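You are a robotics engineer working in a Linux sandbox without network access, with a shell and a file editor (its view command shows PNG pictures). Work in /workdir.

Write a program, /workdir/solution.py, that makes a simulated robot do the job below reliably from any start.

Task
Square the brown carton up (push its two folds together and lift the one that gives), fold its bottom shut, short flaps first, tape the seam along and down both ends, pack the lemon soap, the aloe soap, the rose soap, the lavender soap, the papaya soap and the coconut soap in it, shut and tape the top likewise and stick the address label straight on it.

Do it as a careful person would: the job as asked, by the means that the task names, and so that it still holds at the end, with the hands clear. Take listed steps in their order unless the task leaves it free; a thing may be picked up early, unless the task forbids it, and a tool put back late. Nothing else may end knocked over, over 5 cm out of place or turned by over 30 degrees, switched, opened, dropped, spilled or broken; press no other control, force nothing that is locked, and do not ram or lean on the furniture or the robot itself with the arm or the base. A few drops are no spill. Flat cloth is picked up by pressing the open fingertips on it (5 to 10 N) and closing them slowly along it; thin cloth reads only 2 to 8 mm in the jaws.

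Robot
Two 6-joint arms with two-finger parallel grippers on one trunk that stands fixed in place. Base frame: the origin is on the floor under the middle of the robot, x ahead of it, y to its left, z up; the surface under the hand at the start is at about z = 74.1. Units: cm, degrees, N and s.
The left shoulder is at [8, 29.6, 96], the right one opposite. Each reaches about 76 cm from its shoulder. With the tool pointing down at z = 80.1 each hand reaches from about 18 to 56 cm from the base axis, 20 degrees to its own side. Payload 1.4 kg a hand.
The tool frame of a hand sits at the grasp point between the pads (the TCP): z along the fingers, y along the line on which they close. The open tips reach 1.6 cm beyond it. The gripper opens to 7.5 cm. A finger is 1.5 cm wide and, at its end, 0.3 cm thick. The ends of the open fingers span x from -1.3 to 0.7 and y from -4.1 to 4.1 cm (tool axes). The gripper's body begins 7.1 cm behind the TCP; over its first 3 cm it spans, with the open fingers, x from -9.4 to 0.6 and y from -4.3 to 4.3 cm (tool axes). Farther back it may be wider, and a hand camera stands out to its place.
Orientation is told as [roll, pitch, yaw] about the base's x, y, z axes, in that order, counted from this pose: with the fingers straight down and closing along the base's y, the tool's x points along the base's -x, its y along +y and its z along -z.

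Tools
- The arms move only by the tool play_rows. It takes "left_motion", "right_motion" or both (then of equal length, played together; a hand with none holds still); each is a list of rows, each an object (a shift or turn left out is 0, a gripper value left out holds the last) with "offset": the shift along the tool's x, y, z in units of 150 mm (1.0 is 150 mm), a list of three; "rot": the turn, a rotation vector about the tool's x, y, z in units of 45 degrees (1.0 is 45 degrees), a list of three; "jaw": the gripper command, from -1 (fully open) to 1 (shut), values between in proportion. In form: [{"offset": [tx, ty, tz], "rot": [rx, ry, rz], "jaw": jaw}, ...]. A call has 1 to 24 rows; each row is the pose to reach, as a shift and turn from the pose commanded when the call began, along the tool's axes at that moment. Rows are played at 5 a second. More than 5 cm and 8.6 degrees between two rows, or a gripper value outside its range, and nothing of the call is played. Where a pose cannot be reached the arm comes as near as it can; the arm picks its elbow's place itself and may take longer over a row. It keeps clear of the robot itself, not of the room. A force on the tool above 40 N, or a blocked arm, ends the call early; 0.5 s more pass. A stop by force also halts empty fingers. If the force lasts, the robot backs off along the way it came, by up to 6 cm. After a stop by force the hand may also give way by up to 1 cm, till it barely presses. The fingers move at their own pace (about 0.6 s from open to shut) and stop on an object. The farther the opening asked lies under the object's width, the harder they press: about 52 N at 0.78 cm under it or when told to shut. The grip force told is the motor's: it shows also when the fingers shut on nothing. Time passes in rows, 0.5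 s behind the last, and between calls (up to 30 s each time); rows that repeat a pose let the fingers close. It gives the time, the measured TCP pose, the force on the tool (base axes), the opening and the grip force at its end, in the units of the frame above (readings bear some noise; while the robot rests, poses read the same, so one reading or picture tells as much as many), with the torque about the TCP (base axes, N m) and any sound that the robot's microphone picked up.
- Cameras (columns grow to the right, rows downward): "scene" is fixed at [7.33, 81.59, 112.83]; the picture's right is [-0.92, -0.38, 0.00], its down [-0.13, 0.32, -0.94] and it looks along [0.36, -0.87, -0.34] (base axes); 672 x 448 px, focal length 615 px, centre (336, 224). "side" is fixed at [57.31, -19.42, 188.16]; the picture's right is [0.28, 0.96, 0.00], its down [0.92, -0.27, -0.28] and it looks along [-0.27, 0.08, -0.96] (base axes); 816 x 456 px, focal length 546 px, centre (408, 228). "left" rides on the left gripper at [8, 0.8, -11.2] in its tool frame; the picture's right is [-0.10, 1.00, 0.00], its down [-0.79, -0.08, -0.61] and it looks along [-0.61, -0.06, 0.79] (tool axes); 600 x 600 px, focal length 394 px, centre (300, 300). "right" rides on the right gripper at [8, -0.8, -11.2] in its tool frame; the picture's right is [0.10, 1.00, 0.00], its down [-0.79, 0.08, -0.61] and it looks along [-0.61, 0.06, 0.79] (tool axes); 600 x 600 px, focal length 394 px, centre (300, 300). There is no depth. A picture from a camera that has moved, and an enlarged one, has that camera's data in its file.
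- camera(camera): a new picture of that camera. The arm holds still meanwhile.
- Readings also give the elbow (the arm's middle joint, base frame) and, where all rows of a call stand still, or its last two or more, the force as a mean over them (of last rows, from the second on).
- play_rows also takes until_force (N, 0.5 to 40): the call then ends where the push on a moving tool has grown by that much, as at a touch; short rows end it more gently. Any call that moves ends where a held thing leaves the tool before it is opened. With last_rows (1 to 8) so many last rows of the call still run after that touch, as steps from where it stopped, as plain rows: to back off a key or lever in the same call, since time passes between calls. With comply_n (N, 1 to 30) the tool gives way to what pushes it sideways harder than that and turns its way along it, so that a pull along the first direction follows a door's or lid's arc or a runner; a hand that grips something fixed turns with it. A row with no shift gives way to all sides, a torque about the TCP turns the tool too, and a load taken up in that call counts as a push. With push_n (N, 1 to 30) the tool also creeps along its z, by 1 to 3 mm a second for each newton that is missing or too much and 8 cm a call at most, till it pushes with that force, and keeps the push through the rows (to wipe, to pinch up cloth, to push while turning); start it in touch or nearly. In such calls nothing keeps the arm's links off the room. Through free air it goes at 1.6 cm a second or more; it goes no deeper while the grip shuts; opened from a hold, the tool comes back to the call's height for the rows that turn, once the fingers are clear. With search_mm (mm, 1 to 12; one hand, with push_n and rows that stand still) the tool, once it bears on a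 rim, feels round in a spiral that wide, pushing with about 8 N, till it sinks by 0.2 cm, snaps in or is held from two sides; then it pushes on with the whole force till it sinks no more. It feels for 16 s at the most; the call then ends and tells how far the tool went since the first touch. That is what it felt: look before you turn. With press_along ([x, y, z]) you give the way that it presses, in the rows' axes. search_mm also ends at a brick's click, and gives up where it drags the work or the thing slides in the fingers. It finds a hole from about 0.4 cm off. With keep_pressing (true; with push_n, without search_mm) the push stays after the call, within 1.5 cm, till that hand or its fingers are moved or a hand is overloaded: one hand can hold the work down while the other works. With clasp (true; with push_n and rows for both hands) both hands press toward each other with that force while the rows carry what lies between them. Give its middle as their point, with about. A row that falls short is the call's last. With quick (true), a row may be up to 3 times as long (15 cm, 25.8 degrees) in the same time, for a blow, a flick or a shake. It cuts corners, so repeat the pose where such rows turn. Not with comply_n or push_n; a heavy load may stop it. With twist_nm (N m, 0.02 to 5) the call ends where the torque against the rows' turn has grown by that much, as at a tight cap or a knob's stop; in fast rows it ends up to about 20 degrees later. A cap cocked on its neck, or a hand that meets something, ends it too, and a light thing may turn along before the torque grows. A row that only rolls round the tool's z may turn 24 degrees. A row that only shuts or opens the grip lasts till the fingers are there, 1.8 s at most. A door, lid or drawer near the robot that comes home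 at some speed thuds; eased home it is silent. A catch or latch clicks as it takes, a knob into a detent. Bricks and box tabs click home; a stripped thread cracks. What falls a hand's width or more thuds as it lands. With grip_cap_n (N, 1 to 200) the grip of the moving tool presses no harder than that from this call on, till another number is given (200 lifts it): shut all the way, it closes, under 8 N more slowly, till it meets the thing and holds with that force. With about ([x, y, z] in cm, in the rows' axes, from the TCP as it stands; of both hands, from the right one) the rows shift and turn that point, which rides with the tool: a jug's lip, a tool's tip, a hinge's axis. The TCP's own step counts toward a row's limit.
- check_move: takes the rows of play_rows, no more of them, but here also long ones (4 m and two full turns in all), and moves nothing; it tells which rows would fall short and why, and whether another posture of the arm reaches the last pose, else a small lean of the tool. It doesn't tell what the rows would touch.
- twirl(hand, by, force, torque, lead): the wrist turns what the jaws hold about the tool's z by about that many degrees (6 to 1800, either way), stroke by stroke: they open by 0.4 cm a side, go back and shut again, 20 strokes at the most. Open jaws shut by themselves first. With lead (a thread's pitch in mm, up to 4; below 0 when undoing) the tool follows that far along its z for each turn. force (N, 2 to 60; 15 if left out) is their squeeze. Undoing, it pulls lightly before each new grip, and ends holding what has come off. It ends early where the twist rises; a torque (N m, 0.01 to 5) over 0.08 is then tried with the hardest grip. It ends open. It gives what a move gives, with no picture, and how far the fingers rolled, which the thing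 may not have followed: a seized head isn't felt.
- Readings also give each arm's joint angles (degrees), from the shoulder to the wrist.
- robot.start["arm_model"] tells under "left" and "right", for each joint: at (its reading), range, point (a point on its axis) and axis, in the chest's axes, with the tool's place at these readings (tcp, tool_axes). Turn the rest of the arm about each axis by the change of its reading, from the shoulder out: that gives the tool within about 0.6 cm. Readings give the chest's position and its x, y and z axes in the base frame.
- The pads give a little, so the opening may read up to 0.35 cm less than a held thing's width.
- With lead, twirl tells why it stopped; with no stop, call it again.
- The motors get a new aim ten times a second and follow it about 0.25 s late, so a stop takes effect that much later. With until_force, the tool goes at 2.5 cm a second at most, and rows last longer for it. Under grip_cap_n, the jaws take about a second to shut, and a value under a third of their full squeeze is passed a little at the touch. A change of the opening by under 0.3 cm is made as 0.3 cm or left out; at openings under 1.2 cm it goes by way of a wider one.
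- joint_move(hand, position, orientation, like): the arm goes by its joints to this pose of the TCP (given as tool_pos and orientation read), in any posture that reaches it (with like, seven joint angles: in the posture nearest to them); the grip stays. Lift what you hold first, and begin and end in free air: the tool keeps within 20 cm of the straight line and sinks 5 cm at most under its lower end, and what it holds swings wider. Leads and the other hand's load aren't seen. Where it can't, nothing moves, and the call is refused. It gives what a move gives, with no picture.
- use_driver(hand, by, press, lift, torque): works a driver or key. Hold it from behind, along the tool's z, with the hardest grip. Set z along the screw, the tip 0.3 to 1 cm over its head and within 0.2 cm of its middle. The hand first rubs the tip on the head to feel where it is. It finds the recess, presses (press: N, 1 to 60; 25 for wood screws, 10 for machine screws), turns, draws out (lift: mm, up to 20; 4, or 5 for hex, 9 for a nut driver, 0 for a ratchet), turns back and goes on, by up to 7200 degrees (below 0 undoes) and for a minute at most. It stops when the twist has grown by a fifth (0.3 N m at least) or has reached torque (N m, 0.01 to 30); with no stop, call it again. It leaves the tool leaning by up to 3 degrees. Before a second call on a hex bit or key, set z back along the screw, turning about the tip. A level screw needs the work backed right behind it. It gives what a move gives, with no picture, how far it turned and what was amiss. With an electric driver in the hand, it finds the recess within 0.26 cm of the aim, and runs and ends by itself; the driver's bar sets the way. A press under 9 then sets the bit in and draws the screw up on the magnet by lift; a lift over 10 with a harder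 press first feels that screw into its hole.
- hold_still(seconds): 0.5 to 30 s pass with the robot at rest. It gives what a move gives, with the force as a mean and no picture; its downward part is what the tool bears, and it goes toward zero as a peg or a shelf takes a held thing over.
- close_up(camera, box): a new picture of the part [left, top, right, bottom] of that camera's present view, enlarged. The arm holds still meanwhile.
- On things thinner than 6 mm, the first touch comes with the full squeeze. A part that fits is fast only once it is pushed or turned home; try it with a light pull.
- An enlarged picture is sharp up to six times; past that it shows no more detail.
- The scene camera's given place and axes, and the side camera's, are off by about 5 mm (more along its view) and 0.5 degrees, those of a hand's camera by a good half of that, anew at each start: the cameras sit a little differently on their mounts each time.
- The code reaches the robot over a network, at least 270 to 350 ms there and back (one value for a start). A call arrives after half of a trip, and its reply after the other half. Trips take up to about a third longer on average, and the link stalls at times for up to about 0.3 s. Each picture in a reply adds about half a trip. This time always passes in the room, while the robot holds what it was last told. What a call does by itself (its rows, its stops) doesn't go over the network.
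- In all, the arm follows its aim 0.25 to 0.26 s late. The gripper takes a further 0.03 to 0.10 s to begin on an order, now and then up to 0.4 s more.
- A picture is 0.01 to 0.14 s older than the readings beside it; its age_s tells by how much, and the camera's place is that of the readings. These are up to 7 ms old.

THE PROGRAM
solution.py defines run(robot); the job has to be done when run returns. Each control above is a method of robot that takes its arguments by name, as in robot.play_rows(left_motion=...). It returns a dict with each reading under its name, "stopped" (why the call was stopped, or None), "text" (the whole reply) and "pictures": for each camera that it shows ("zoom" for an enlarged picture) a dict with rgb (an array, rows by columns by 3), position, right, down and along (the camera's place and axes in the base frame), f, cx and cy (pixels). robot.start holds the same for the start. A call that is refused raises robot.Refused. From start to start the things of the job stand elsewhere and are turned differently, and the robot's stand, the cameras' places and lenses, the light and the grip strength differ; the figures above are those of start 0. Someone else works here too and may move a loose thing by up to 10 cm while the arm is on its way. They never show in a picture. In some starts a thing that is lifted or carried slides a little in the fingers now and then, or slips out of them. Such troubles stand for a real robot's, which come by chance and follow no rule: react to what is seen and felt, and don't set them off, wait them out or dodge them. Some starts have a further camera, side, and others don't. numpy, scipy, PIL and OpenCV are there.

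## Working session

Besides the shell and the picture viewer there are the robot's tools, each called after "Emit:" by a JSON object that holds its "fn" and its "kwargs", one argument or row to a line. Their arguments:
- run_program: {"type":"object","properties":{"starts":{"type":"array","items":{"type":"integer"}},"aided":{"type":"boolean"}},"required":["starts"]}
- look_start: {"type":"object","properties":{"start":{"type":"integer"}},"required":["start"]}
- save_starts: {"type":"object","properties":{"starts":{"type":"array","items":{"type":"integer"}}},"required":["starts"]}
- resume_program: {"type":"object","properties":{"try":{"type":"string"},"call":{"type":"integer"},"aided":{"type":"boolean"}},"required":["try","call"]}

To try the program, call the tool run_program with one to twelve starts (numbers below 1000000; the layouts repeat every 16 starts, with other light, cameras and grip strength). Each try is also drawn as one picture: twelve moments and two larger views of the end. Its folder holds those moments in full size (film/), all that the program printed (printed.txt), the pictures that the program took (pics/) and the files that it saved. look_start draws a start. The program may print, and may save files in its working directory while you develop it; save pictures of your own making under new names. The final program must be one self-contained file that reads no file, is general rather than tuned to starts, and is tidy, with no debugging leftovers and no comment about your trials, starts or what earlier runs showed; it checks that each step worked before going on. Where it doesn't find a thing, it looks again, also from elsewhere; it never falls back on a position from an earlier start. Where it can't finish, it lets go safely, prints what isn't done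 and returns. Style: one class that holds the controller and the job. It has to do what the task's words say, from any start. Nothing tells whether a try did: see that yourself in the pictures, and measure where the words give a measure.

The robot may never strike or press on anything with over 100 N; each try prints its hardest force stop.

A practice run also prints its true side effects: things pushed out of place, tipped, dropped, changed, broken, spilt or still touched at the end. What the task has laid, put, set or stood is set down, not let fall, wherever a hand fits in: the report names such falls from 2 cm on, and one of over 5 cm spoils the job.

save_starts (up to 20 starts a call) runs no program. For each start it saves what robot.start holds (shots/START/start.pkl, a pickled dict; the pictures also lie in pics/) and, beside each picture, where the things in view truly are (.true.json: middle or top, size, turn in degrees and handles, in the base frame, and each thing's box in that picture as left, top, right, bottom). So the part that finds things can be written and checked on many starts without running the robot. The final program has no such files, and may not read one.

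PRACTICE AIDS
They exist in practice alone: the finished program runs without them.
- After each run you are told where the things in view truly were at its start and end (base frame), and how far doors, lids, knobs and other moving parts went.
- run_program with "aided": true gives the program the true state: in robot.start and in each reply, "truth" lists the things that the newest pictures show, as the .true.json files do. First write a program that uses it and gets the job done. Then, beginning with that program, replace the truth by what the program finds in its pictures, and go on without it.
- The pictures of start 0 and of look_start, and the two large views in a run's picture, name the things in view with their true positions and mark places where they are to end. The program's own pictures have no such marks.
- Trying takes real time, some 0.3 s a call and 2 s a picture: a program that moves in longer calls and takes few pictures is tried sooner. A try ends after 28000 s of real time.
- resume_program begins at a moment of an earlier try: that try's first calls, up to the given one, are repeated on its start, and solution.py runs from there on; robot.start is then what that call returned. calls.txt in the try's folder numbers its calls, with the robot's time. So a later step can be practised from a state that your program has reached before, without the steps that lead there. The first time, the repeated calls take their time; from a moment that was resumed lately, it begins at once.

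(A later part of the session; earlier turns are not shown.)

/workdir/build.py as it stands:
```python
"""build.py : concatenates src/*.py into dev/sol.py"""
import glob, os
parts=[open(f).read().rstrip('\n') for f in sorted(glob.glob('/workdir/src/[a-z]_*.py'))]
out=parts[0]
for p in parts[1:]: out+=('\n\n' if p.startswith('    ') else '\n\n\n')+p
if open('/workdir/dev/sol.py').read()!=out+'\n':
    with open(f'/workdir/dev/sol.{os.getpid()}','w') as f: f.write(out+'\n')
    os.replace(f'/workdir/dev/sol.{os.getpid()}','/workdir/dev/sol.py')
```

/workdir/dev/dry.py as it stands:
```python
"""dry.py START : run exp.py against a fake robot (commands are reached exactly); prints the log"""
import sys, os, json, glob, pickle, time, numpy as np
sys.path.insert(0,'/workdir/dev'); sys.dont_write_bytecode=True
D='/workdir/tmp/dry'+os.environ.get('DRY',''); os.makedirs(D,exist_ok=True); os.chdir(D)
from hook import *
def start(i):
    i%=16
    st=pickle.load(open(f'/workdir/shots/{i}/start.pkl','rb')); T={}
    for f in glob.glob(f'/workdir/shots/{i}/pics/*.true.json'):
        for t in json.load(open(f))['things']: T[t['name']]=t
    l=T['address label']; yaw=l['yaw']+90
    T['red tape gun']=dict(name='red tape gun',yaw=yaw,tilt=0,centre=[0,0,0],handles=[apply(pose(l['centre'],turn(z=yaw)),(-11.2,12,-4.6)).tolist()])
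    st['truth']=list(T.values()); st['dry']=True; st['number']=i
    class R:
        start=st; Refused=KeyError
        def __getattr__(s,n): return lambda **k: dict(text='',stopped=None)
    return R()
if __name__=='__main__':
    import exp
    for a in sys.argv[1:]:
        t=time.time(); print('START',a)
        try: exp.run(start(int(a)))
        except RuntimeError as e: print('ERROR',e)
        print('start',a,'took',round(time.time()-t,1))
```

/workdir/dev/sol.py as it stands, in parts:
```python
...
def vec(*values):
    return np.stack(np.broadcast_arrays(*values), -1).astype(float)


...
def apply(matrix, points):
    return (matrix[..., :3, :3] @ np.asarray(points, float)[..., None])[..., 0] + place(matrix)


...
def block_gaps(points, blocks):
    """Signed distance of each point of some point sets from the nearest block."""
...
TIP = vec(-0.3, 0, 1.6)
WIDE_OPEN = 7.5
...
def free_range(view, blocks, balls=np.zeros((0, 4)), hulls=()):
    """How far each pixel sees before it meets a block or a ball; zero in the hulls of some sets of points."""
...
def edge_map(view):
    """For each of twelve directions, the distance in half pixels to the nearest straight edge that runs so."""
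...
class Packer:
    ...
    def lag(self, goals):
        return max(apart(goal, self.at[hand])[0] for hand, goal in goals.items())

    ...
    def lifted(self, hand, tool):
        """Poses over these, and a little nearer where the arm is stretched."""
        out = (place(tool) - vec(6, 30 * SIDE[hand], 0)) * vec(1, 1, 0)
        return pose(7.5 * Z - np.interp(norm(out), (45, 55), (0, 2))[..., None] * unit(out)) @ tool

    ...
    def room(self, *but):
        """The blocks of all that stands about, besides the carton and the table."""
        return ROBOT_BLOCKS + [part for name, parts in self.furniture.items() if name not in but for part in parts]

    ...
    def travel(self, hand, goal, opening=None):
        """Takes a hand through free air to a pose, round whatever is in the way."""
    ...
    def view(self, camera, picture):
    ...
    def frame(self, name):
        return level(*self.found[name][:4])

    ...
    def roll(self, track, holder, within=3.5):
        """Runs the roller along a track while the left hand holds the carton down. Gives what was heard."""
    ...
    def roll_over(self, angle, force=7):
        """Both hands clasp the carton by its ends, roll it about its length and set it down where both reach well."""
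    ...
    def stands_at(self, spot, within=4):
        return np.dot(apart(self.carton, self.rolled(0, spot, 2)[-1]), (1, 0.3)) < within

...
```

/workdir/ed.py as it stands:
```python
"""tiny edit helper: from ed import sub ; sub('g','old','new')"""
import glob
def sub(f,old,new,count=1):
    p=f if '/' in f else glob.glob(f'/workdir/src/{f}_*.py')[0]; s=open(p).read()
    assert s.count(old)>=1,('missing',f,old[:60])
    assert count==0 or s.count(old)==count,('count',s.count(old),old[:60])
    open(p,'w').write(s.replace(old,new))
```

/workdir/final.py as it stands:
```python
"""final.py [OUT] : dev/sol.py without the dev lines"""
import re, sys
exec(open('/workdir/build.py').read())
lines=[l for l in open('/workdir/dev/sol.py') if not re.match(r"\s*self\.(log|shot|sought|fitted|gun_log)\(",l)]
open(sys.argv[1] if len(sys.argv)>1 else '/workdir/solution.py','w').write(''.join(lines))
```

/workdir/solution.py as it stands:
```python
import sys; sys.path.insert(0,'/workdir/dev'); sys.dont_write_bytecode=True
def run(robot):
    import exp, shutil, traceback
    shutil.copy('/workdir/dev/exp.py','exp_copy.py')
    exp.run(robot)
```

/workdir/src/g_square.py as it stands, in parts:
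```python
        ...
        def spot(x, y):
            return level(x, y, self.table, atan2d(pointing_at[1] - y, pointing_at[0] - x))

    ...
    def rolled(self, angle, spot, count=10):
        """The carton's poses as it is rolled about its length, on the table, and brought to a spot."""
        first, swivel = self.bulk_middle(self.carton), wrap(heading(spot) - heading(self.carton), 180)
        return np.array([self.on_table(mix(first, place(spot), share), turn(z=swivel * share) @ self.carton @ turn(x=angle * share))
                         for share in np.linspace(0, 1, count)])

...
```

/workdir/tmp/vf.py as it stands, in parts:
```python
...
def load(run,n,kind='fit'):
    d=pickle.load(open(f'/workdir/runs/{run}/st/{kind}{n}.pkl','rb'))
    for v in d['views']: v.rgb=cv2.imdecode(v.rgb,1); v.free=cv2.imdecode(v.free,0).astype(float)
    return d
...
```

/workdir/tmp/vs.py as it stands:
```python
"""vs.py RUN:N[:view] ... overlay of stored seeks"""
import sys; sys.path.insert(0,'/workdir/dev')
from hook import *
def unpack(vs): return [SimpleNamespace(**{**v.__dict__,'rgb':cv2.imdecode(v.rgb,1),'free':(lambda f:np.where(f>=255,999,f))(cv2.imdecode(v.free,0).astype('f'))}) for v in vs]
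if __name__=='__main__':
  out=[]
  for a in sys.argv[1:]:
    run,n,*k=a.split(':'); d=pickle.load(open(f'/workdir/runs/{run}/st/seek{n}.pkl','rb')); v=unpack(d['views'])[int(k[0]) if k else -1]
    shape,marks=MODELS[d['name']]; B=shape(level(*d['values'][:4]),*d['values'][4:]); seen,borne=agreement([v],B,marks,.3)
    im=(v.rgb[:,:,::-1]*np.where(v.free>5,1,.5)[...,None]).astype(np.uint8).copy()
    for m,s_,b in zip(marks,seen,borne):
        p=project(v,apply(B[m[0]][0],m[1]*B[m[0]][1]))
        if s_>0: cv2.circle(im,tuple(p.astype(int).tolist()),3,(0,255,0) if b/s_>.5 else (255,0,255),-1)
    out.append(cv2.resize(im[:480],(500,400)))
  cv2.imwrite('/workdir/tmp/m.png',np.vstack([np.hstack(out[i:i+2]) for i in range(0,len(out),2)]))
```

```bash
cd /workdir && sed -n 1,75p dev/hook.py | cut -c1-260; sed -n 524,528p runs/090_start98/calls.txt; sed -n 500,502p runs/090_start98/calls.txt
```

```text
"""dev subclass: logging, truth, resume"""
import os, sys, pickle, time, re, types
exec(open('/workdir/build.py').read())
from sol import *
import sol
np.set_printoptions(precision=1, suppress=True, linewidth=200, legacy='1.25')
WN=['front','left','back','right']
class Dev(Packer):
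    def __init__(s, robot, resume=None):
        s.n=0; s.truth={}; s.fresh={}; s.logf=open('log.txt','w'); s.dry=getattr(robot,'start').get('dry',False); s.cpu=time.process_time()
        for d in ('st','im'): os.makedirs(d,exist_ok=True)
        if resume:
            s.robot=robot; s.__dict__.update(pickle.load(open(f'/workdir/runs/{resume[0]}/st/{resume[1]}.pkl','rb'))); s.n=resume[1]
            s.fixed=pickle.load(open(f'/workdir/runs/{resume[0]}/st/fixed.pkl','rb'))
            if not s.dry: s.read(robot.start)
            s.troubles=(RuntimeError,robot.Refused)
            s.load={h:NO_LOAD if isinstance(l,tuple) or l.name is None else l for h,l in s.load.items()}
            for k,v in dict(strays=set(),doubts=[],taped=[],packed=[],labelled=False,tries=Counter(),upset=False).items(): s.__dict__.setdefault(k,v)
        else: super().__init__(robot)
        pickle.dump(s.fixed,open('st/fixed.pkl','wb'))
        s.cams={c:{k:(v if k!='rgb' else v.shape) for k,v in p.items()} for c,p in s.fixed.items()}
    def log(s,*a):
        print(*([f'#{s.n}'] if str(a[0]) in('STEP','TROUBLE') else []),*a,file=sys.stdout if s.dry else s.logf,flush=True)
    def read(s,r):
        super().read(r)
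        if r.get('truth'):
            new={t['name']:t for t in r['truth']}
            if r.get('pictures'): s.fresh={**s.fresh,**new} if getattr(s,'looked',0) else new; s.truth.update(new)
        s.looked=bool(r.get('pictures'))
    def save(s):
        pickle.dump({k:v for k,v in s.__dict__.items() if k not in('robot','logf','dry','cpu','last','log','fixed','troubles')},open(f'st/{s.n}.pkl','wb'))
    def where(s):
        f=sys._getframe(2); o=[]
        while f and len(o)<2:
            if f.f_code.co_name not in('call','play','played','move','<module>','<listcomp>','<dictcomp>'): o.append(f'{f.f_code.co_name}')
            f=f.f_back
        return '<'.join(o)
    def call(s,name,**kw):
        s.save(); r=super().call(name,**kw); s.n+=1; s.last=r
        if name not in('play_rows','camera','close_up'): s.log(f'#{s.n}',name,s.extra(r))
        return r
    def extra(s,r):
        return ' '.join(l for l in r['text'].split('\n') if not l.startswith(('left_','right_','chest','clock','left joints','right joints','stops so')))[:150]
    def play(s,paths,**kw):
        for h,p in paths.items():
            q,m=arm_joints(h,np.array(p))
            if m.min()<2: s.log('  !! margin',h,round(m.min(),1),q[m.argmin()])
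        s.heard0=s.heard
        B=[arm_balls(h,arm_joints(h,np.array(paths.get(h,[s.aim[h]])))[0],s.opening[h],np.zeros((0,4))) for h in SIDE]
        G=(norm(B[0][0][:,:,None]-B[1][0][:,None])-B[0][1][:,None]-B[1][1]).min()
        if G<1: s.log('  !! gap','arms',round(G,1))
        try: super().play(paths)
        finally: s.played(paths)
    def played(s,paths):
        r=getattr(s,'last',dict(text=''))
        if s.dry: s.at=dict(s.aim); s.reading=dict(s.command); s.width=dict(s.opening)
        o=f"#{s.n} t{r.get('clock',0):.0f} {s.where()}"
        for h in paths:
            o+=f" |{h[0].upper()} {place(s.at[h])}"+(f" q{arm_joints(h,s.at[h])[0].round()}" if s.dry else f" e{place(s.at[h])-place(s.aim[h])} F{s.force[h].round().astype(int)} w{s.width[h]:.1f}")
        s.log(re.sub(r'\[ +','[',re.sub(r' +',' ',o)),re.sub('heard:.*','',s.extra(r)),s.heard[len(s.heard0):].replace('heard:',';')); s.save()
    def true_carton(s,guess=None):
        """(pose, shear, flaps) fitted to the newest truth"""
        T=s.fresh; flaps=s.flaps.copy(); shear=s.shear; P={}
        for n,t in T.items():
            w=n.split()
            if n=='brown carton': P[FRONT]=t['centre']
            elif n.endswith(' wall'): P[WN.index(w[2])]=t['centre']; shear=180-t['now'] if w[2]=='back' else t['now']
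            elif n.endswith(' flap'): k=(int(w[3]=='top'),WN.index(w[2])); P[k]=t['centre']; flaps[k]=t['now']
        M=carton_blocks(pose(),shear,flaps)
        if len(P)<3: return s.carton,shear,flaps
        a=np.array([place(M[k][0]) for k in P]); b=np.array(list(P.values()))
        R=Rotation.align_vectors(b-b.mean(0),a-a.mean(0))[0].as_matrix()
        return pose(b.mean(0)-R@a.mean(0),R),shear,flaps
    def describe(s,C,shear,flaps,known=None):
        f=lambda e:' '.join(f'{flaps[e][w]:.0f}' if known is None or f"brown carton {WN[w]} {('bottom','top')[e]} flap" in known else '?' for w in range(4))
524 1265.4 s play_rows
525 1267.3 s play_rows
526 1269.7 s play_rows
527 1272.0 s play_rows
528 1277.3 s play_rows
500 1202.1 s play_rows
501 1204.0 s play_rows
502 1206.5 s play_rows
```

```bash
cd /workdir && cat tmp/t3.py | head -40 | cut -c1-220; ls runs/056_start*/survey.pkl | head -3; sed -n 75,176p dev/hook.py | cut -c1-240
```

```text
"""finds all things on the saved surveys; stores the states for dry runs"""
import sys; sys.path.insert(0,'/workdir/dev')
from vs import *
from dry import start
for i in map(int,sys.argv[1:]):
    V,sp,e,T=surveyed(i); V=[upgrade(v) for v in V]; s=Dev(start(i)); s.truth=T; s.dry=False; s.logf=open(f'/workdir/tmp/find{i}.txt','w'); s.furniture['unseen']=[]; t=time.time()
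    s.find_things(V); s.choose_station(); print(i,'station',s.station,'flat',place(s.ground()),round(time.time()-t),flush=True)
    pickle.dump({k:getattr(s,k) for k in('carton','table','found','furniture','station')},open(f'/workdir/tmp/found{i}.pkl','wb'))
runs/056_start0/survey.pkl
runs/056_start1/survey.pkl
runs/056_start10/survey.pkl
        f=lambda e:' '.join(f'{flaps[e][w]:.0f}' if known is None or f"brown carton {WN[w]} {('bottom','top')[e]} flap" in known else '?' for w in range(4))
        return f"C{place(C)} u{heading(C):.0f} z{C[2,:3]*57.3} sh{shear:.0f} bot[{f(0)}] top[{f(1)}]"
    def keep(s,p,cam,tag):
        name=f'im/{s.n:03d}_{cam}_{tag}'
        cv2.imwrite(name+'.png',p['rgb'][:,:,::-1])
        pickle.dump(dict(cam={k:v for k,v in p.items() if k!='rgb' and np.size(v)<100},truth=s.fresh,at=dict(s.at),width=dict(s.width),carton=s.true_carton() if s.fresh else None),open(name+'.pkl','wb'))
    def shot(s,cam,at=None,radius=20,tag='',take=False):
        if s.dry: s.n+=1; return
        if cam=='side' and cam not in s.cams: cam='scene'
        if cam in SIDE or radius is None: p=s.call('camera',camera=cam)['pictures'][cam]
        else:
            at=place(s.carton)+3*Z if at is None else at
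            c=s.cams[cam]; d=np.asarray(at)-c['position']; z=d@c['along']
            u=c['cx']+c['f']*(d@c['right'])/z; v=c['cy']+c['f']*(d@c['down'])/z
            H,W=c['rgb'][:2]; h=min(c['f']*radius/z,H/2); w=h*W/H
            u=np.clip(u,w,W-w); v=np.clip(v,h,H-h)
            p=s.call('close_up',camera=cam,box=[int(u-w),int(v-h),int(u+w),int(v+h)])['pictures']['zoom']
        s.keep(p,cam,tag)
        if s.fresh:
            st=s.true_carton(); g=s.fresh.get('red tape gun')
            if take: s.carton,s.shear,s.flaps=st
            s.log(f'#{s.n} shot {cam} {tag}:',s.describe(*st,s.fresh) if st[0] is not None else '',f"G{g['centre']} y{g['yaw']} t{g['tilt']}" if g and g['tilt']>1 else '',*[f"{n}{t['centre']}{t.get('size','')}" for n,t in s.fresh.items() if
        s.save(); return p
    def true_gun(s):
        g=s.truth['red tape gun']
        if s.load['right'].name!='gun': return pose(g['handles'][0],turn(z=g['yaw']))
        G=s.at['right']@inverse(s.load['right'].grasp)
        if s.dry: return G
        G=pose(g['handles'][0],G)
        def res(w):
            T=G@turn(*w)
            return np.r_[(apply(T,(9.3,1.8,0))-g['centre'])/.05,(np.degrees(np.arccos(T[2,2]))-g['tilt'])/.3,wrap(heading(T)-g['yaw'])*norm(T[:2,0])/.3,w/10]
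        return G@turn(*least_squares(res,np.zeros(3)).x)
    gauge=np.zeros(3); lean_on_truth=False
    def pack_views(s,views,tag):
        out=[]
        for v in views:
            out.append(SimpleNamespace(**{**v.__dict__,'maps':{},'rgb':cv2.imencode('.png',v.rgb)[1],'free':cv2.imencode('.png',np.minimum(v.free,255).astype(np.uint8))[1]}))
        return out
    def see(s,camera,*a,**k):
        if s.dry: return None
        v=super().see(camera,*a,**k); s.save(); v.n=s.n; return v
    def true_thing(s,name):
        t=s.truth.get({'gun':'red tape gun','label':'address label'}.get(name,name+' soap'))
        if t is None: return None
        if name=='gun': return np.r_[t['handles'][0]+s.gauge+vec(.45,.15,0)@turn(z=t['yaw'])[:3,:3].T,t['yaw']]
        return np.r_[t['centre']+s.gauge+Z*(t['size'][2]/2 if name in SOAPS else -.15),t['yaw']+90]
    def sought(s,name,values,quality,views):
        t=s.true_thing(name)
        s.log(f'#{s.n} SEEK',name,values,f'q{quality:.2f}','' if t is None else f'err{values[:3]-t[:3]} {wrap(values[3]-t[3],180):.1f}')
        if len(views)<12: pickle.dump(dict(views=s.pack_views(views,name),name=name,values=values,true=t),open(f'st/seek{s.n}.pkl','wb'))
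    def spot(s,name,views,guess,spans):
        if s.dry: s.note(name,guess); return True
        return super().spot(name,views,guess,spans)
    def fit_carton(s,views,spans):
        if s.dry: s.doubts=[]; return True
        s._before=(s.carton,s.shear,s.flaps.copy(),spans,s.upper() if spans[5] else None)
        ok=super().fit_carton(views,spans)
        return ok or bool(s.truth and s.lean_on_truth)
    def fitted(s,views,quality):
        st=None; o=''
        if s.truth:
            fresh=s.fresh
            if 'leaflet' not in s.found: s.fresh=s.truth
            st=s.true_carton(); s.fresh=fresh
            if 'leaflet' not in s.found: s.gauge=place(s.carton)-place(st[0]); s.log('gauge',s.gauge)
            st=(pose(s.gauge)@st[0],*st[1:]); d,a=apart(st[0],s.carton); end=s._before[4]
            df=np.zeros(0) if end is None else (s.flaps-st[2])[end]
            o=f'err{place(s.carton)-place(st[0])} {a:.1f} sh{s.shear-st[1]:.0f} f{df.round()}'
            if d>1.2 or a>5 or abs(s.shear-st[1])>6 or (abs(df)>15).any():
                o+=' BAD'
                if s.lean_on_truth: s.carton,s.shear,s.flaps=st
        s.log(f'#{s.n} FIT q{quality:.2f}',s.describe(s.carton,s.shear,s.flaps),o)
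        pickle.dump(dict(views=s.pack_views(views,''),before=s._before,after=(s.carton,s.shear,s.flaps),true=st),open(f'st/fit{s.n}.pkl','wb')); s.save()
    def begin(s):
        """survey + finding; in dry runs the stored result"""
        if s.dry:
            s.__dict__.update(pickle.load(open(f"/workdir/tmp/found{s.robot.start['number']}.pkl",'rb')))
            for h in SIDE: s.reading[h]=s.command[h]=s.at[h]=s.aim[h]=s.rest(h)
        else: s.find_things(s.survey())
        s.choose_station(); s.log('station',place(s.station)[:2],round(heading(s.station)),place(s.packing_spot)[:2]); s.save()
    def why(s,hand,tools,other=None,panels=None):
        c,r,_=s.balls(hand,tools); c2,r2,_=s.balls(OTHER[hand],other); q,m=arm_joints(hand,tools)
        g={n:(block_gaps(c,b)-r).min() for n,b in {**s.furniture,'robot':ROBOT_BLOCKS,'table':[s.top()]}.items()}
        g['arms']=(norm(c[...,:,None,:]-c2[...,None,:,:])-r[:,None]-r2).min(); g['carton']=(block_gaps(c,panels or s.panels())-r).min()
        return f"m{m.min():.0f}@{m.argmin()}{q[m.argmin()].round()} "+' '.join(f'{n} {v:.1f}' for n,v in g.items() if v<2)
    def resisted(s,*a): return 6 if s.dry else super().resisted(*a)
    def lag(s,*a): return 0 if s.dry else super().lag(*a)
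    def lost(s,*a): return not s.dry and super().lost(*a)
    def roller_lag(s,*a): return np.zeros(2) if s.dry else super().roller_lag(*a)
    def check_gun_grasp(s): return s.dry or super().check_gun_grasp()
    def check_label_grip(s): return s.travel('left',s.viewpoint('left',apply(s.at['right'],(0,0,6)),32,22*s.seam()[:2,0]),0) if s.dry else super().check_label_grip()
    def seam_is_covered(s): return s.dry or super().seam_is_covered()
    def held(s,name,values,quality,views,grasp):
        t=None; o=''
        if s.truth and name=='gun':
            t=pose(s.gauge)@s.true_gun()@shift(.45,.15)
            o=' '.join(str(apply(g@inverse(s.at['right'])@t,ROLLER)-ROLLER) for g in(s.load['right'].grasp,grasp))
        s.log(f'#{s.n} HELD',name,values,f'q{quality:.2f}',o)
        pickle.dump(dict(views=s.pack_views(views,''),at=dict(s.at),grasp=getattr(s.load['right'],'grasp',None),true=t,values=values),open(f'st/held{s.n}.pkl','wb'))
    def holds(s,*a): return s.dry or super().holds(*a)
    def gun_log(s,track):
```

```bash
cd /workdir && cat > tmp/e1.py <<'EOF'
import sys; sys.path.insert(0,'/workdir')
from ed import sub
sub('i','''"snap" in self.roll([cut], holder) for''','''"snap" in self.roll([cut], holder, 7) for''')
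sub('j','''    def roll_over(self, angle, force=7):
        """Both hands clasp the carton by its ends, roll it about its length and set it down where both reach well."""
        cartons = self.rolled(angle, self.rolling_spot)''','''    def carry_carton(self, spot, angle=0, force=7):
        """Both hands clasp the carton by its ends, roll it about its length and set it down at a spot."""
        cartons = self.rolled(angle, spot)''')
sub('m','''return self.roll_over, 90 * self.stands_at(self.rolling_spot, 7)''','''return self.carry_carton, self.rolling_spot, 90 * self.stands_at(self.rolling_spot, 7)''')
sub('m','''            return self.drag, self.station
''','''            return self.drag if long.min() < 72 else self.carry_carton, self.station
''')
sub('m','''        load, self.aim[hand] = self.load[hand], self.at[hand]
''','''        load, self.aim[hand] = self.load[hand], self.at[hand]
        self.astray.add(hand)
''')
sub('e','''        if hand in self.astray:
''','''        if hand in self.astray or self.lag({hand: self.aim[hand]}) > 2:
''')
sub('e','''self.astray.remove(hand)''','''self.astray.discard(hand)''')
sub('e','''        self.travel(hand, self.lifted(hand, self.frame(name) @ grasp), np.clip(width + 2, 5.5, WIDE_OPEN))
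''','''        sides = apply(self.frame(name) @ grasp, TIP + vec(0, vec(-width, width) / 2, 0))
        leeway = np.clip(block_gaps(sides, self.room(name, "soap board", "tool board")).min() - 0.3, 1, 2)
        self.travel(hand, self.lifted(hand, self.frame(name) @ grasp), np.clip(width + leeway, 5.5, WIDE_OPEN))
''')
sub('d','''    return SimpleNamespace(**{**vars(view), "free": np.minimum(view.free, free_range(view, blocks) + 2)})''',
'''    free = np.minimum(view.free, free_range(view, blocks) + 2)
    return SimpleNamespace(**{**vars(view), "free": free, "maps": {"edges": edge_map(view)}})''')
EOF
python3 tmp/e1.py; sed -i 's/log|shot|sought|fitted|gun_log/log|shot|sought|fitted|gun_log|held/' final.py; grep -n roll_over -r src dev/*.py | head; cat src/g_square.py
```

```text
dev/sol.py:1701:    def roll_over(self, angle, force=7):
dev/sol.py:1938:            return self.roll_over, 90 * self.stands_at(self.rolling_spot, 7)
dev/solution_086.py:1633:    def roll_over(self, angle, force=7):
dev/solution_086.py:1836:            return self.roll_over, 90 * self.stands_at(self.rolling_spot, 7)
    # Squaring up

    def free_spot(self, wish, pointing_at, reach=60):
        """A frame on the table, near a wished x and y and in the left arm's reach, where the carton has room with its length toward a point."""
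        outline = vec(*np.meshgrid(np.linspace(-11.5, 11.5, 5), np.linspace(-8.5, 8.5, 3)), 0.6).reshape(-1, 3)

        def spot(x, y):
            return level(x, y, self.table, atan2d(pointing_at[1] - y, pointing_at[0] - x))

        def cost(x, y):
            points = apply(spot(x, y), outline)
            crowding = np.maximum(3 - block_gaps(points, self.room()), 0).max(-1)
            overhang = np.maximum(-2.5 - apply(inverse(self.frame("table edge")), points)[..., 0], 0).max(-1)
            return crowding**2 + overhang**2 + ((norm(vec(x, y) - wish) / 5)**2 + np.maximum(np.hypot(x - 6, y - 30) - reach, 0)**2)[:, 0]

        return spot(*search(cost, [(25, 55), (-30, 20)])[0])

    def choose_station(self):
        """Where the carton is to stand for the work on it. For taping, its seam has to point ahead of the left shoulder."""
        self.station = self.free_spot((40, -9.5), (11, 24))
        self.packing_spot = self.free_spot((34, 0), (6, 30), 41.5)

    def rolled(self, angle, spot, count=10):
        """The carton's poses as it is rolled about its length, on the table, and brought to a spot."""
        first, swivel = self.bulk_middle(self.carton), wrap(heading(spot) - heading(self.carton), 180)
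        return np.array([self.on_table(mix(first, place(spot), share), turn(z=swivel * share) @ self.carton @ turn(x=angle * share))
                         for share in np.linspace(0, 1, count)])

    def make_room(self):
        """Two fingertips slide the flat carton away from the trunk, if it lies too near to be opened and taken."""
        middle = self.ground() @ shift(y=-WIDTH / 2)
        outline = vec(*np.meshgrid(np.linspace(-13, 13, 7), np.linspace(-19.5, 19.5, 7)), 0.6).reshape(-1, 3)

        def cost(x, y, yaw):
            points = apply(level(x, y, self.table, yaw), outline)
            crowding = np.maximum(3 - block_gaps(points, self.room()), 0).max(-1)
            return 4 * crowding**2 + ((vec(x - 45, y - place(self.station)[1], yaw + 8)[:, 0] / vec(4, 12, 15))**2).sum(-1)

        x, y, _ = place(middle)
        (far, y, yaw), _ = search(cost, [(x, x + 15), (y - 6, y + 6), (-20, 20)])
        self.log('room', vec(x, far, y, yaw))
        if min(far, 43) < x + 2.5:
            return
        goal = level(far, y, self.table, yaw)
        stances = {hand: self.plan_touch(hand, apply(np.array([middle, goal]), (0, 12 * SIDE[hand], 1.5)), -6 * Z, self.rest(OTHER[hand]))
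                   for hand in SIDE}

        def tips(frame, height, force=(0, 0, 0)):
            return {hand: pressing(hand, pose(apply(frame, (0, 12 * SIDE[hand], height))) @ stances[hand], force) for hand in SIDE}

        for hand, tool in tips(middle, 4).items():
            self.travel(hand, tool)
        self.move(tips(middle, 0.8, -6 * Z), step=0.6)
        self.move(tips(goal, 0.8, vec(2, 0, -6)), step=0.8, rest=2)
        self.move({hand: shift(z=vec(0, 5)) @ self.at[hand] for hand in SIDE})
        self.carton = goal @ inverse(middle) @ self.carton
        self.look_at_carton()

    @staticmethod
    def opening_arc(shears, slide):
        """Each fingertip's place, lean and force while the lying carton opens and slides right, and how far it has slid."""
        def by(*pairs):
            return np.interp(shears, *zip(*pairs))

        slid, radius = by((50, 0), (95, slide)), by((45, WIDTH), (90, WIDTH - 2.5))
        force = by((15, 24), (35, 9), (50, 5), (90, 3.5), (115, 5))
        left = vec(0, LENGTH / 2 + by((60, 0.35), (115, 1.2)) - slid, by((35, 0), (50, 1.2)))
        right = vec(0, -LENGTH / 2 - 0.5 - slid - radius * cosd(shears), radius * sind(shears) + by((60, -0.7), (120, 0.6)))
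        return {"left": (left, by((70, -28), (112, -52)), vec(0, -force, by((20, -6), (45, 0)))),
                "right": (right, by((25, -8), (90, 22)), vec(0, force, by((90, 0), (115, -3))))}, slid

    def open_tube(self):
        """Pushes the carton's two folds together and lifts the right one. If it gives, the walls are bent past square."""
        if self.shear < 10:
            self.make_room()
        ground, leans = self.ground(), {}
        slide = np.clip(place(ground)[1] - place(self.station)[1] + 2, 6, 12)
        self.opening.update(left=0, right=0)

        def tip(hand, point, sideways, force=(0, 0, 0), lean=None):
            tool = ground @ pose(point, turn(x=sideways)) @ fingertip((0, 0, 0), leans[hand] if lean is None else lean, 0, 0)
            return pressing(hand, tool, force @ ground[:3, :3].T) if np.any(force) else tool

        def follow(first, last):
            arc = self.opening_arc(np.linspace(first, last, int(abs(last - first) / 5) + 2), slide)[0]
            self.move({hand: tip(hand, *arc[hand]) for hand in SIDE}, step=1.5)

        shears = np.linspace(2, 112, 8)
        arc, slid = self.opening_arc(shears, slide)
        panels = list(carton_blocks(lying(ground @ shift(y=-slid), shears), shears, self.flaps).values())
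        for hand in SIDE:
            (leans[hand],), risk = search(lambda lean: np.abs(lean[:, 0] - 10) / 20 + self.risk(
                hand, tip(hand, *arc[hand][:2], lean=lean), ROBOT_BLOCKS, self.room() + panels, self.rest(OTHER[hand]), 1), [(-15, 35)], 40, 3)
            self.log('arc', hand, round(leans[hand]), round(risk, 1))
        folds = {"left": (LENGTH / 2 + 0.3, -28, 6), "right": (-LENGTH / 2 - WIDTH - 0.3, -8, 2)}

        def at_folds(gap, height, squeeze=0, lean_on=0):
            return {hand: tip(hand, (0, y + gap * SIDE[hand], height), sideways, vec(0, -squeeze * SIDE[hand], -lean_on * down))
                    for hand, (y, sideways, down) in folds.items()}

        for hand, tool in at_folds(1.4, 10).items():
            self.travel(hand, tool)
        self.check_carton(SIDE)
        ground = self.ground()
        self.move(at_folds(1.4, 2.5))
        self.move(at_folds(1.1, -0.3, 0, 0.8), step=0.5)
        ground = ground @ shift(y=apply(inverse(ground) @ self.at["left"], TIP)[1] - folds["left"][0])
        for squeeze in (3, 8, 15, 24) if self.shear < 10 else (3,):
            self.move(at_folds(0, 0, squeeze, 1), step=0.8, bend=3)
            self.log('squeeze', squeeze, *[apply(inverse(ground) @ self.at[hand], TIP) - vec(0, folds[hand][0], 0) for hand in SIDE])
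            if squeeze > 3 and self.lag(at_folds(0, 0)) > 2.8:
                raise RuntimeError("a finger has slipped off its fold")
        if self.shear < 10:
            self.move({"right": tip("right", (0, folds["right"][0], 3), vec(-12, 10, -8), 24 * Y)}, step=0.8, bend=2.5)
            self.shot('scene', tag='pop')
        follow(12 if self.shear < 10 else 30, 45)
        gave = 2.2 < self.resisted("right", ground[:3, 1]) < 8.7
        self.log('gave', self.resisted("right", ground[:3, 1]), self.resisted("left", -ground[:3, 1]))
        if gave:
            follow(50, 112)
            self.shot('scene', tag='held')
            self.wait(4)
            ground, slide, self.shear = ground @ shift(y=-slide), 0, 58.0
            self.carton = lying(ground, self.shear)
            follow(105, 70)
        arc = self.opening_arc(60 if gave else 45, 0)[0]
        self.move({hand: tip(hand, point + vec(0, vec(2, 3, 3) * SIDE[hand], vec(1, 2, 8)), sideways)
                   for hand, (point, sideways, _) in arc.items()}, step=1.5)

    def stand_up(self):
        """The left hand takes the lying carton by its uppermost bottom flap and stands it on its top flaps."""
        cartons = self.rolled(90, self.station, 13)
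        cartons = shift(z=np.interp(range(13), [0, 2, 10, 12], [0, 1.5, 1.5, 0])) @ cartons
        share = np.linspace(0, 1, 13)

        def way(along, lean, flip, slant):
            bends = mix(slant, np.maximum(0.55 * slant - 10, 0), share)
            tools = cartons @ flap_frame(BACK, BOTTOM, -bends, self.shear) @ pinch(along, lean, flip)
            edgewise = cartons[0] @ flap_frame(BACK, BOTTOM, 0, self.shear) @ pinch(along, lean, flip) @ shift(z=vec(-6, 0))
            return pose(apply(edgewise, TIP), tools[..., :1, :, :]) @ pose(-TIP), tools

        def cost(*values):
            entry, tools = way(*values)
            self.opening["left"] = 6
            risk = self.risk("left", entry, self.room(), self.panels(), self.rest("right"), 1.5)
            self.opening["left"] = 0
            risk += self.risk("left", tools[:, ::3], self.room(), panels, self.rest("right"))
            return risk + ((vec(*values)[:, 0] / vec(8, 60, 99, 25))**2).sum(-1)

        panels = [part for name, part in carton_blocks(cartons[::3], self.shear, self.flaps).items() if name != (BOTTOM, BACK)]
        values, risk = search(cost, [(-8, 8), (-70, 70), (-1, 1), (0, 45)])
        self.log('stand', values, round(risk, 1))
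        entry, tools = way(*values)
        self.travel("right", self.rest("right"))
        self.travel("left", entry[0], 6)
        self.check_carton(["left"])
        self.steer({"left": entry})
        self.opening["left"] = 0
        self.move({"left": tools[0]}, step=0.6, rest=3)
        self.shot('scene', tag='grip')
        if not self.holds("left", BOARD):
            raise RuntimeError("the fingers missed the flap")
        self.carton, self.doubts = cartons[-1], [self.carton]
        self.move({"left": tools[:11]})
        self.move({"left": tools[11:]}, step=0.8)
        self.shot('scene', tag='stands')
        if not self.holds("left", BOARD):
            raise RuntimeError("the flap has slipped out of the fingers")
        self.doubts = []
        self.square_walls()

    def square_walls(self):
        """Both hands hold the standing carton by its flaps and shear it so far past square that it springs back to it."""
        if not self.holds("left", BOARD):
            grasp = self.plan_pinch("left", BACK, self.carton, np.array([self.shear, 90, 135]), np.zeros(3))
            self.take_flap("left", BACK, grasp)
        self.look_at_carton(["right"], (6, 6, 0, 20, 20, 60))
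        beyond = 142 if self.shear < 90 else 90 - 2.5 * (self.shear - 90)
        shears = np.r_[np.linspace(self.shear, beyond, 13), np.linspace(beyond, 90, 7)]
        goal = self.rolled(0, self.station)[-1]
        cartons = np.array([blend(self.carton, goal, min(step / 8, 1)) for step in range(len(shears))])

        def frames(wall):
            return cartons @ flap_frame(wall, BOTTOM, mix(self.flaps[BOTTOM, wall], 0, np.arange(len(shears)) / 3), shears)

        ways = {"left": frames(BACK) @ inverse(frames(BACK)[0]) @ self.at["left"]}
        grasp = self.plan_pinch("right", RIGHT, cartons[::4], shears[::4], 0 * shears[::4], ways["left"][::4])
        self.take_flap("right", RIGHT, grasp)
        ways["right"] = frames(RIGHT) @ grasp
        self.move({hand: way[:13] for hand, way in ways.items()})
        self.shot('side', tag='sheared')
        self.wait(6)
        self.move({hand: way[13:] for hand, way in ways.items()})
        self.carton, self.shear = goal, 90.0
        for hand in SIDE:
            self.leave_flap(hand)
```

```bash
cd /workdir && cat src/a_geometry.py src/b_arm.py
```

```text
"""Squares a carton up, tapes its bottom, packs six soaps, tapes its top and labels it.

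Units are cm, degrees and N. Poses are 4 x 4 matrices in the base frame. The geometry
functions also take stacks of values, so that many candidate motions are rated at once.
"""
import re
from collections import Counter
from functools import cached_property
from itertools import combinations
from types import SimpleNamespace

import cv2
import numpy as np
from scipy.optimize import least_squares
from scipy.spatial.transform import Rotation

X, Y, Z = np.eye(3)
RANDOM = np.random.default_rng(0)


# Geometry

def vec(*values):
    return np.stack(np.broadcast_arrays(*values), -1).astype(float)


def norm(vectors):
    return np.linalg.norm(vectors, axis=-1)


def unit(vectors):
    return vectors / np.maximum(norm(vectors), 1e-12)[..., None]


def sind(angle):
    return np.sin(np.radians(angle))


def cosd(angle):
    return np.cos(np.radians(angle))


def atan2d(y, x):
    return np.degrees(np.arctan2(y, x))


def wrap(angle, period=360.0):
    return (angle + period / 2) % period - period / 2


def mix(a, b, share):
    return a + (b - a) * np.clip(share, 0, 1)


def from_rotvec(degrees):
    degrees = np.asarray(degrees, float)
    return Rotation.from_rotvec(np.radians(degrees).reshape(-1, 3)).as_matrix().reshape(degrees.shape + (3,))


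def rotvec(matrix):
    turns = Rotation.from_matrix(matrix[..., :3, :3].reshape(-1, 3, 3)).as_rotvec()
    return np.degrees(turns).reshape(matrix.shape[:-2] + (3,))


def pose(position=(0, 0, 0), axes=np.eye(3)):
    position = np.asarray(position, float)
    matrix = np.zeros(np.broadcast_shapes(position.shape[:-1], axes.shape[:-2]) + (4, 4))
    matrix[..., :3, :3], matrix[..., :3, 3], matrix[..., 3, 3] = axes[..., :3, :3], position, 1
    return matrix


def shift(x=0, y=0, z=0):
    return pose(vec(x, y, z))


def turn(x=0, y=0, z=0):
    """A turn by this rotation vector."""
    return pose(axes=from_rotvec(vec(x, y, z)))


def level(x, y, z, yaw):
    return shift(x, y, z) @ turn(z=yaw)


def place(matrix):
    return matrix[..., :3, 3]


def heading(matrix, axis=0):
    return atan2d(matrix[..., 1, axis], matrix[..., 0, axis])


def inverse(matrix):
    return np.linalg.inv(matrix)


def apply(matrix, points):
    return (matrix[..., :3, :3] @ np.asarray(points, float)[..., None])[..., 0] + place(matrix)


def blend(a, b, share):
    axes = a[:3, :3] @ from_rotvec(share * rotvec(inverse(a) @ b))
    return pose(place(a) + share * (place(b) - place(a)), axes)


def apart(a, b):
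    """Distance and angle between two poses."""
    return norm(place(a) - place(b)), norm(rotvec(inverse(a) @ b))


def in_rows(ways, step, bend):
    """Divides equally long lists of poses alike, into rows of at most so many cm and degrees. Drops the first pose."""
    counts = np.max([np.divide(apart(way[:-1], way[1:]), [[step], [bend]]) for way in ways.values()], (0, 1)).astype(int) + 1
    return {name: np.array([blend(way[leg], way[leg + 1], (row + 1) / count) for leg, count in enumerate(counts) for row in range(count)])
            for name, way in ways.items()}


def block(frame, xs, ys, zs):
    """A cuboid between these bounds of a frame, as its middle's pose and its half sizes."""
    bounds = np.array([xs, ys, zs], float)
    return frame @ pose(bounds.mean(1)), np.ptp(bounds, axis=1) / 2


def block_gaps(points, blocks):
    """Signed distance of each point of some point sets from the nearest block."""
    points = np.swapaxes(points, -1, -2).astype(np.float32)
    gaps = np.full(points.shape[:-2] + points.shape[-1:], 99, np.float32)
    for middle, half in blocks:
        back = inverse(middle).astype(np.float32)
        over = np.abs(back[..., :3, :3] @ points + back[..., :3, 3:]) - half[:, None].astype(np.float32)
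        gaps = np.minimum(gaps, np.sqrt((np.maximum(over, 0) ** 2).sum(-2)) + np.minimum(over.max(-2), 0))
    return gaps


def search(cost, bounds, count=160, rounds=7):
    """Cross-entropy search. The cost takes one column of values for each pair of bounds."""
    low, high = np.array(bounds, float).T
    trials = RANDOM.uniform(low, high, (2 * count, len(low)))
    trials[0] = (low + high) / 2
    for _ in range(rounds):
        costs = cost(*trials.T[:, :, None])
        elite = trials[np.argsort(costs)[:count // 10]]
        spread = elite.std(0) + (high - low) / 100
        trials = np.clip(RANDOM.normal(elite[RANDOM.integers(4, size=count)], 0.7 * spread), low, high)
        trials[:4] = elite[:4]
    return elite[0], costs.min()
# The arms

SIDE = {"left": 1.0, "right": -1.0}
OTHER = {"left": "right", "right": "left"}
DOWNWARD = turn(y=180)
JOINT_RANGE = np.array([[-148, 173], [-88, 118], [2, 175], [-88, 88], [2, 178], [-118, 118]], float)
JOINT_STIFFNESS = vec(80, 80, 80, 10, 10, 10)
UPPER_ARM, FOREARM, FOREARM_BEND, WRIST_LINK = 26.4, 25.22, 13.76, 7.4
KNUCKLE = vec(-4.4, 0, -16.63)
TIP = vec(-0.3, 0, 1.6)
WIDE_OPEN = 7.5
NO_LOAD = SimpleNamespace(name=None, width=0, balls=np.zeros((0, 4)), weight=0, centre=TIP)
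FINGER_BALLS = np.array([
    [0.1, 0.2, 1.1, 0.5], [-1, 0.2, 1.1, 0.5], [0, 0.4, -0.5, 0.6], [-2.2, 0.4, -0.5, 0.6],
    [-0.2, 0.7, -2.1, 0.8], [-3.3, 0.7, -2.1, 0.8], [-0.4, 0.9, -3.8, 1], [-2.8, 0.9, -3.8, 1],
    [-5.1, 0.9, -3.8, 1], [-0.7, 1.2, -5.8, 1.3], [-4.2, 1.2, -5.8, 1.3], [-7.8, 1.2, -5.8, 1.3]])
PALM_BALLS = np.array(
    [[x, y, -8.8, 2.1] for x in (-1.1, -4.4, -7.7) for y in (-2.6, 2.6)]
    + [[-1.1, 0, -8.8, 2], [-7.7, 0, -10, 2.3], [-4.4, 0, -12.5, 3.2], [-4.4, 0, -16.6, 3.4]]
    + [[x, 0, -12.8, 0.9] for x in (1, 2.7, 4.4, 6.1)] + [[8.9, 0, -12.3, 2]])
LINK_RADII = (4.2, 4.5, 4.2, 4.2, 5.7, 6.6, 6.9, 7.2, 7.5, 3.8)
SURVEY_POSTURES = np.array([
    [25, 15, 85, 65, 45, 100], [60, -30, 100, 70, 85, 90], [25, -5, 120, 65, 110, 100], [45, -35, 125, 40, 105, 20],
    [20, -35, 120, 70, 90, 0], [-15, 15, 120, 70, 40, -10], [-45, -5, 115, 75, 60, -95], [40, 20, 105, 65, 130, -75],
    [70, -35, 110, 70, 130, -90], [65, -15, 85, 70, 120, -95], [10, -5, 105, 75, 135, -95], [-15, 5, 95, 65, 120, -90],
    [-5, -25, 110, 70, 125, -90]], float)


def arm_joints(hand, tool):
    """Joint angles for a tool pose, and the degrees left to the nearest stop."""
    side = SIDE[hand]
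    x, y, z = np.moveaxis(apply(tool, KNUCKLE) - vec(6, 30 * side, 96), -1, 0)
    local = turn(z=-atan2d(y, x)) @ tool @ DOWNWARD
    pitch = atan2d(local[..., 0, 2], local[..., 2, 2])
    roll = -np.degrees(np.arcsin(np.clip(local[..., 1, 2], -1, 1)))
    spin = atan2d(local[..., 1, 0], local[..., 1, 1])
    out, up = np.hypot(x, y) - 2 + WRIST_LINK * sind(pitch), z + WRIST_LINK * cosd(pitch)
    stretch = (out**2 + up**2 - UPPER_ARM**2 - FOREARM**2) / (2 * UPPER_ARM * FOREARM)
    bend = np.degrees(np.arccos(np.clip(stretch, -1, 0.98)))
    q2 = atan2d(out, up) - atan2d(FOREARM * sind(bend), UPPER_ARM + FOREARM * cosd(bend))
    q3 = bend + FOREARM_BEND
    joints = vec(-side * atan2d(y, x), q2, q3, wrap(pitch + 180 - q2 - q3), 90 + side * roll, side * spin)
    return joints, np.minimum(joint_margin(joints), (0.925 - stretch) * 90)


def outward(hand, point):
    return atan2d(point[1] - 30 * SIDE[hand], point[0] - 6)


def joint_margin(joints):
    return np.minimum(joints - JOINT_RANGE[:, 0], JOINT_RANGE[:, 1] - joints).min(-1)


def arm_chain(hand, joints):
    """The tool pose, and points along the upper arm, the forearm and the wrist."""
    side = SIDE[hand]
    q1, q2, q3, q4, q5, q6 = np.moveaxis(joints, -1, 0)

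    def along(angle):
        return vec(sind(angle) * cosd(q1), -side * sind(angle) * sind(q1), cosd(angle))

    shoulder = vec(6, 30 * side, 96) + 2 * along(90)
    wrist = shoulder + UPPER_ARM * along(q2) + FOREARM * along(q2 + q3 - FOREARM_BEND)
    knuckle = wrist + WRIST_LINK * along(q2 + q3 + q4)
    axes = turn(z=-side * q1) @ turn(y=q2 + q3 + q4 - 180) @ turn(x=side * (q5 - 90)) @ turn(z=side * q6)
    links = [shoulder + length * along(q2) for length in (16.5, 21)]
    links += [wrist - length * along(q2 + q3 - FOREARM_BEND / 2) for length in (0, 4, 8, 12, 16, 20, 24)]
    links.append(knuckle + 6 * along(q2 + q3 + q4 - 90))
    return pose(knuckle, axes @ DOWNWARD) @ pose(-KNUCKLE), np.stack(links, -2)


def arm_balls(hand, joints, opening, load):
    """Centres and radii of balls that cover an arm, with their distances from the fingertips."""
    tool, links = arm_chain(hand, joints)
    finger = FINGER_BALLS + vec(0, opening / 2, 0, 0)
    balls = np.r_[finger, finger * vec(1, -1, 1, 1), PALM_BALLS, load]
    centres = balls[:, :3] @ np.swapaxes(tool[..., :3, :3], -1, -2) + place(tool)[..., None, :]
    return (np.concatenate([centres, links], -2), np.r_[balls[:, 3], LINK_RADII],
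            np.r_[np.abs(balls[:, 2] - TIP[2]), [20] * len(LINK_RADII)])


def pressing(hand, tool, force, point=TIP):
    """The command under which the soft arm, held at this pose, exerts a force at a point of the tool."""
    joints = arm_joints(hand, tool)[0]
    here = apply(arm_chain(hand, joints)[0], point)
    nudged = apply(arm_chain(hand, joints[..., None, :] + 0.01 * np.eye(6))[0], point)
    levers = (nudged - here[..., None, :]) / 100 / np.radians(0.01)
    torques = (levers * np.asarray(force, float)[..., None, :]).sum(-1)
    return arm_chain(hand, joints + np.degrees(torques / JOINT_STIFFNESS))[0]


def fingertip(point, lean_x, lean_y, yaw):
    """The tool pose with the fingertips at a point, pointing down and leaning toward +x and +y."""
    return pose(point, turn(lean_y, -lean_x) @ turn(z=yaw) @ DOWNWARD) @ pose(-TIP)


# The errors of a camera are 18 numbers: shift and turn of its mount, then, if it rides on an arm,
# the offsets of the six joints, and shift and turn of the arm's foot.

ERROR_SIZES = np.r_[0.15, 0.15, 0.5, 0.2, 0.2, 0.2, 0.3, 0.3, 0.3, 2.5, 2.5, 2.5, 0.8, 0.5, 0.4, 0.3, 0.8, 0.3]
JOINT_PLAY = vec(0.16, 0.07, 0.07, 0.1, 0.1, 0.1)
JOINT_SAG = vec(0, 0.25, 0.25, 1.1, 1.9, 0) / 30


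def nudge(values):
    return pose(values[..., :3], from_rotvec(values[..., 3:6]))


def arm_errors(hand, joints, errors):
    """By how much the joints truly stand off their readings, and how the whole arm is displaced."""
    heights = apply(arm_chain(hand, joints[..., None, :] + 0.01 * np.eye(7, 6))[0], (-3, 0, -10))[..., 2]
    levers = (heights[..., :6] - heights[..., 6:]) / np.radians(0.01)
    foot = shift(6, 30 * SIDE[hand], 96)
    return errors[..., 6:12] - JOINT_SAG * levers, foot @ nudge(errors[..., 12:]) @ inverse(foot)


def true_tool(hand, tool, errors):
    """Where a tool truly is that the robot reads at this pose."""
    joints = arm_joints(hand, tool)[0]
    offsets, displaced = arm_errors(hand, joints, errors)
    return displaced @ arm_chain(hand, joints + offsets)[0]


def told_tool(hand, tool, errors):
    """What to command, short of the joints' stops, so that a tool truly gets to this pose."""
    offsets, displaced = arm_errors(hand, arm_joints(hand, tool)[0], errors)
    joints = arm_joints(hand, inverse(displaced) @ tool)[0] - offsets
    return arm_chain(hand, np.clip(joints, JOINT_RANGE[:, 0] + 1, JOINT_RANGE[:, 1] - 1))[0]
```

```bash
cd /workdir && cat mk.py dev/exp_full.py dev/wrapper.py dryall.sh
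A="9" B="3" ./dryall.sh 18 2>&1 | tail -12
```

```text
"""mk.py RUN CALL [code] : exp.py = the job resumed from that call (or the given code)"""
import sys
open('/workdir/dev/exp.py','w').write(f"from hook import *\ndef run(robot):\n    s=Dev(robot,('{sys.argv[1]}',{sys.argv[2]}))\n    "+(sys.argv[3] if len(sys.argv)>3 else 's.work()')+'\n')
from hook import *
def run(robot):
    s=Dev(robot)
    if s.dry: s.begin(); s.plan_gun(); s.work()
    else: s.run()
import sys; sys.path.insert(0,'/workdir/dev'); sys.dont_write_bytecode=True
def run(robot):
    import exp, shutil, traceback
    shutil.copy('/workdir/dev/exp.py','exp_copy.py')
    exp.run(robot)
#!/bin/bash
# dryall.sh PATTERN : dry run of all layouts; matching log lines joined per layout
export OMP_NUM_THREADS=1; cd /workdir; python3 build.py
DRY=a python3 dev/dry.py ${A:-0 1 2 3 4 5 6 7} > tmp/dry_a.txt 2>&1 &
DRY=b python3 dev/dry.py ${B:-8 9 10 11 12 13 14 15} > tmp/dry_b.txt 2>&1; wait
python3 dsum.py "$1"

9:
3: !a1.0
```

```bash
cd /workdir && python3 mk.py 090_start100 385 'for _ in range(4): s.upset=False if _==0 else s.upset; s.attempt(*s.next_step())' && cat dev/exp.py
```

```text
from hook import *
def run(robot):
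    s=Dev(robot,('090_start100',385))
    for _ in range(4): s.upset=False if _==0 else s.upset; s.attempt(*s.next_step())
```

Emit:
{"fn": "resume_program", "kwargs": {
  "try": "090_start100",
  "call": 385,
  "aided": true
}}

```text
start 100: the program ran to its end; ended at 1094 s after 82 calls; force stops 2, the hardest at 45 N; side effects: none; picture: runs/091_start100/film.png
truly, at the start (base frame, cm): brown carton middle [26.9, 0.6, 75.4], turned -80.0 degrees; lemon soap middle [45.7, 28.5, 77.9], turned 75.0 degrees; brown carton inside top [22.5, -0.2, 83.6], turned -80.0 degrees; aloe soap middle [48.0, 37.5, 77.9], turned 75.0 degrees; rose soap middle [35.2, 31.2, 77.9], turned 75.0 degrees; lavender soap middle [37.6, 40.3, 77.9], turned 75.0 degrees; papaya soap middle [24.8, 34.0, 77.9], turned 75.0 degrees; coconut soap middle [27.2, 43.0, 77.9], turned 75.0 degrees; address label middle [41.1, -50.8, 83.8], turned -84.0 degrees; brown carton left wall middle [26.4, 3.5, 76.1], turned to 2.0 degrees (shut 90.0, open 0.0); soap board middle [37.0, 35.6, 75.8], turned 75.0 degrees; brown carton left top flap middle [35.0, 5.0, 76.1], turned to 0.0 degrees (shut 90.0, open 0.0); brown carton left bottom flap middle [17.8, 2.1, 76.1], turned to 0.0 degrees (shut 90.0, open 0.0); brown carton front top flap middle [35.9, 2.1, 75.4], turned to 0.0 degrees (shut 90.0, open 0.0); brown carton front bottom flap middle [17.9, -1.0, 75.4], turned to 0.0 degrees (shut 90.0, open 0.0); brown carton back wall middle [29.6, -15.2, 76.3], turned to 178.0 degrees (shut 90.0, open 0.0)
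truly, at the end (base frame, cm): brown carton middle [35.1, -6.5, 75.4], turned -73.0 degrees; lemon soap middle [45.7, 28.5, 77.9], turned 75.0 degrees; brown carton inside top [30.9, -7.8, 83.6], turned -73.0 degrees; aloe soap middle [48.0, 37.5, 77.9], turned 75.0 degrees; rose soap middle [35.2, 31.2, 77.9], turned 75.0 degrees; lavender soap middle [37.6, 40.3, 77.9], turned 75.0 degrees; papaya soap middle [24.8, 34.0, 77.9], turned 75.0 degrees; coconut soap middle [27.2, 43.0, 77.9], turned 75.0 degrees; address label middle [41.0, -53.3, 83.8], turned -73.0 degrees; red tape gun middle [35.2, -40.6, 79.2], turned 17.0 degrees; brown carton back wall middle [39.7, -21.9, 76.3], turned to 178.0 degrees (shut 90.0, open 0.0); brown carton back bottom flap middle [31.0, -24.5, 76.3], turned to 0.2 degrees (shut 90.0, open 0.0); brown carton left top flap middle [42.6, -1.1, 76.1], turned to -0.2 degrees (shut 90.0, open 0.0); brown carton back top flap middle [48.5, -19.2, 76.4], turned to -1.1 degrees (shut 90.0, open 0.0); brown carton right top flap middle [49.0, -22.2, 75.7], turned to 0.0 degrees (shut 90.0, open 0.0); brown carton front top flap middle [43.9, -3.9, 75.4], turned to 0.6 degrees (shut 90.0, open 0.0)
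truly, parts that move: brown carton left wall turns from 90 (shut) to 0 (open) degrees: 2 at the start, 2 to 2 on the way, 2 at the end; brown carton left top flap turns from 90 (shut) to 0 (open) degrees: 0 at the start, -0.2 to 0.4 on the way, -0.2 at the end; brown carton left bottom flap turns from 90 (shut) to 0 (open) degrees: 0 at the start, -0.4 to 0 on the way, -0.4 at the end; brown carton front top flap turns from 90 (shut) to 0 (open) degrees: 0 at the start, 0 to 0.6 on the way, 0.6 at the end; brown carton front bottom flap turns from 90 (shut) to 0 (open) degrees: 0 at the start, 0 to 0.8 on the way, 0.7 at the end; brown carton back wall turns from 90 (shut) to 0 (open) degrees: 178 at the start, 178 to 178 on the way, 178 at the end; brown carton back top flap turns from 90 (shut) to 0 (open) degrees: 0 at the start, -1.3 to 0 on the way, -1.1 at the end; brown carton back bottom flap turns from 90 (shut) to 0 (open) degrees: 0 at the start, -0.5 to 0.2 on the way, 0.2 at the end
carry_carton: the carton has moved
recover: the carton can't be made out
recover: the carton can't be made out
recover: the carton can't be made out
```

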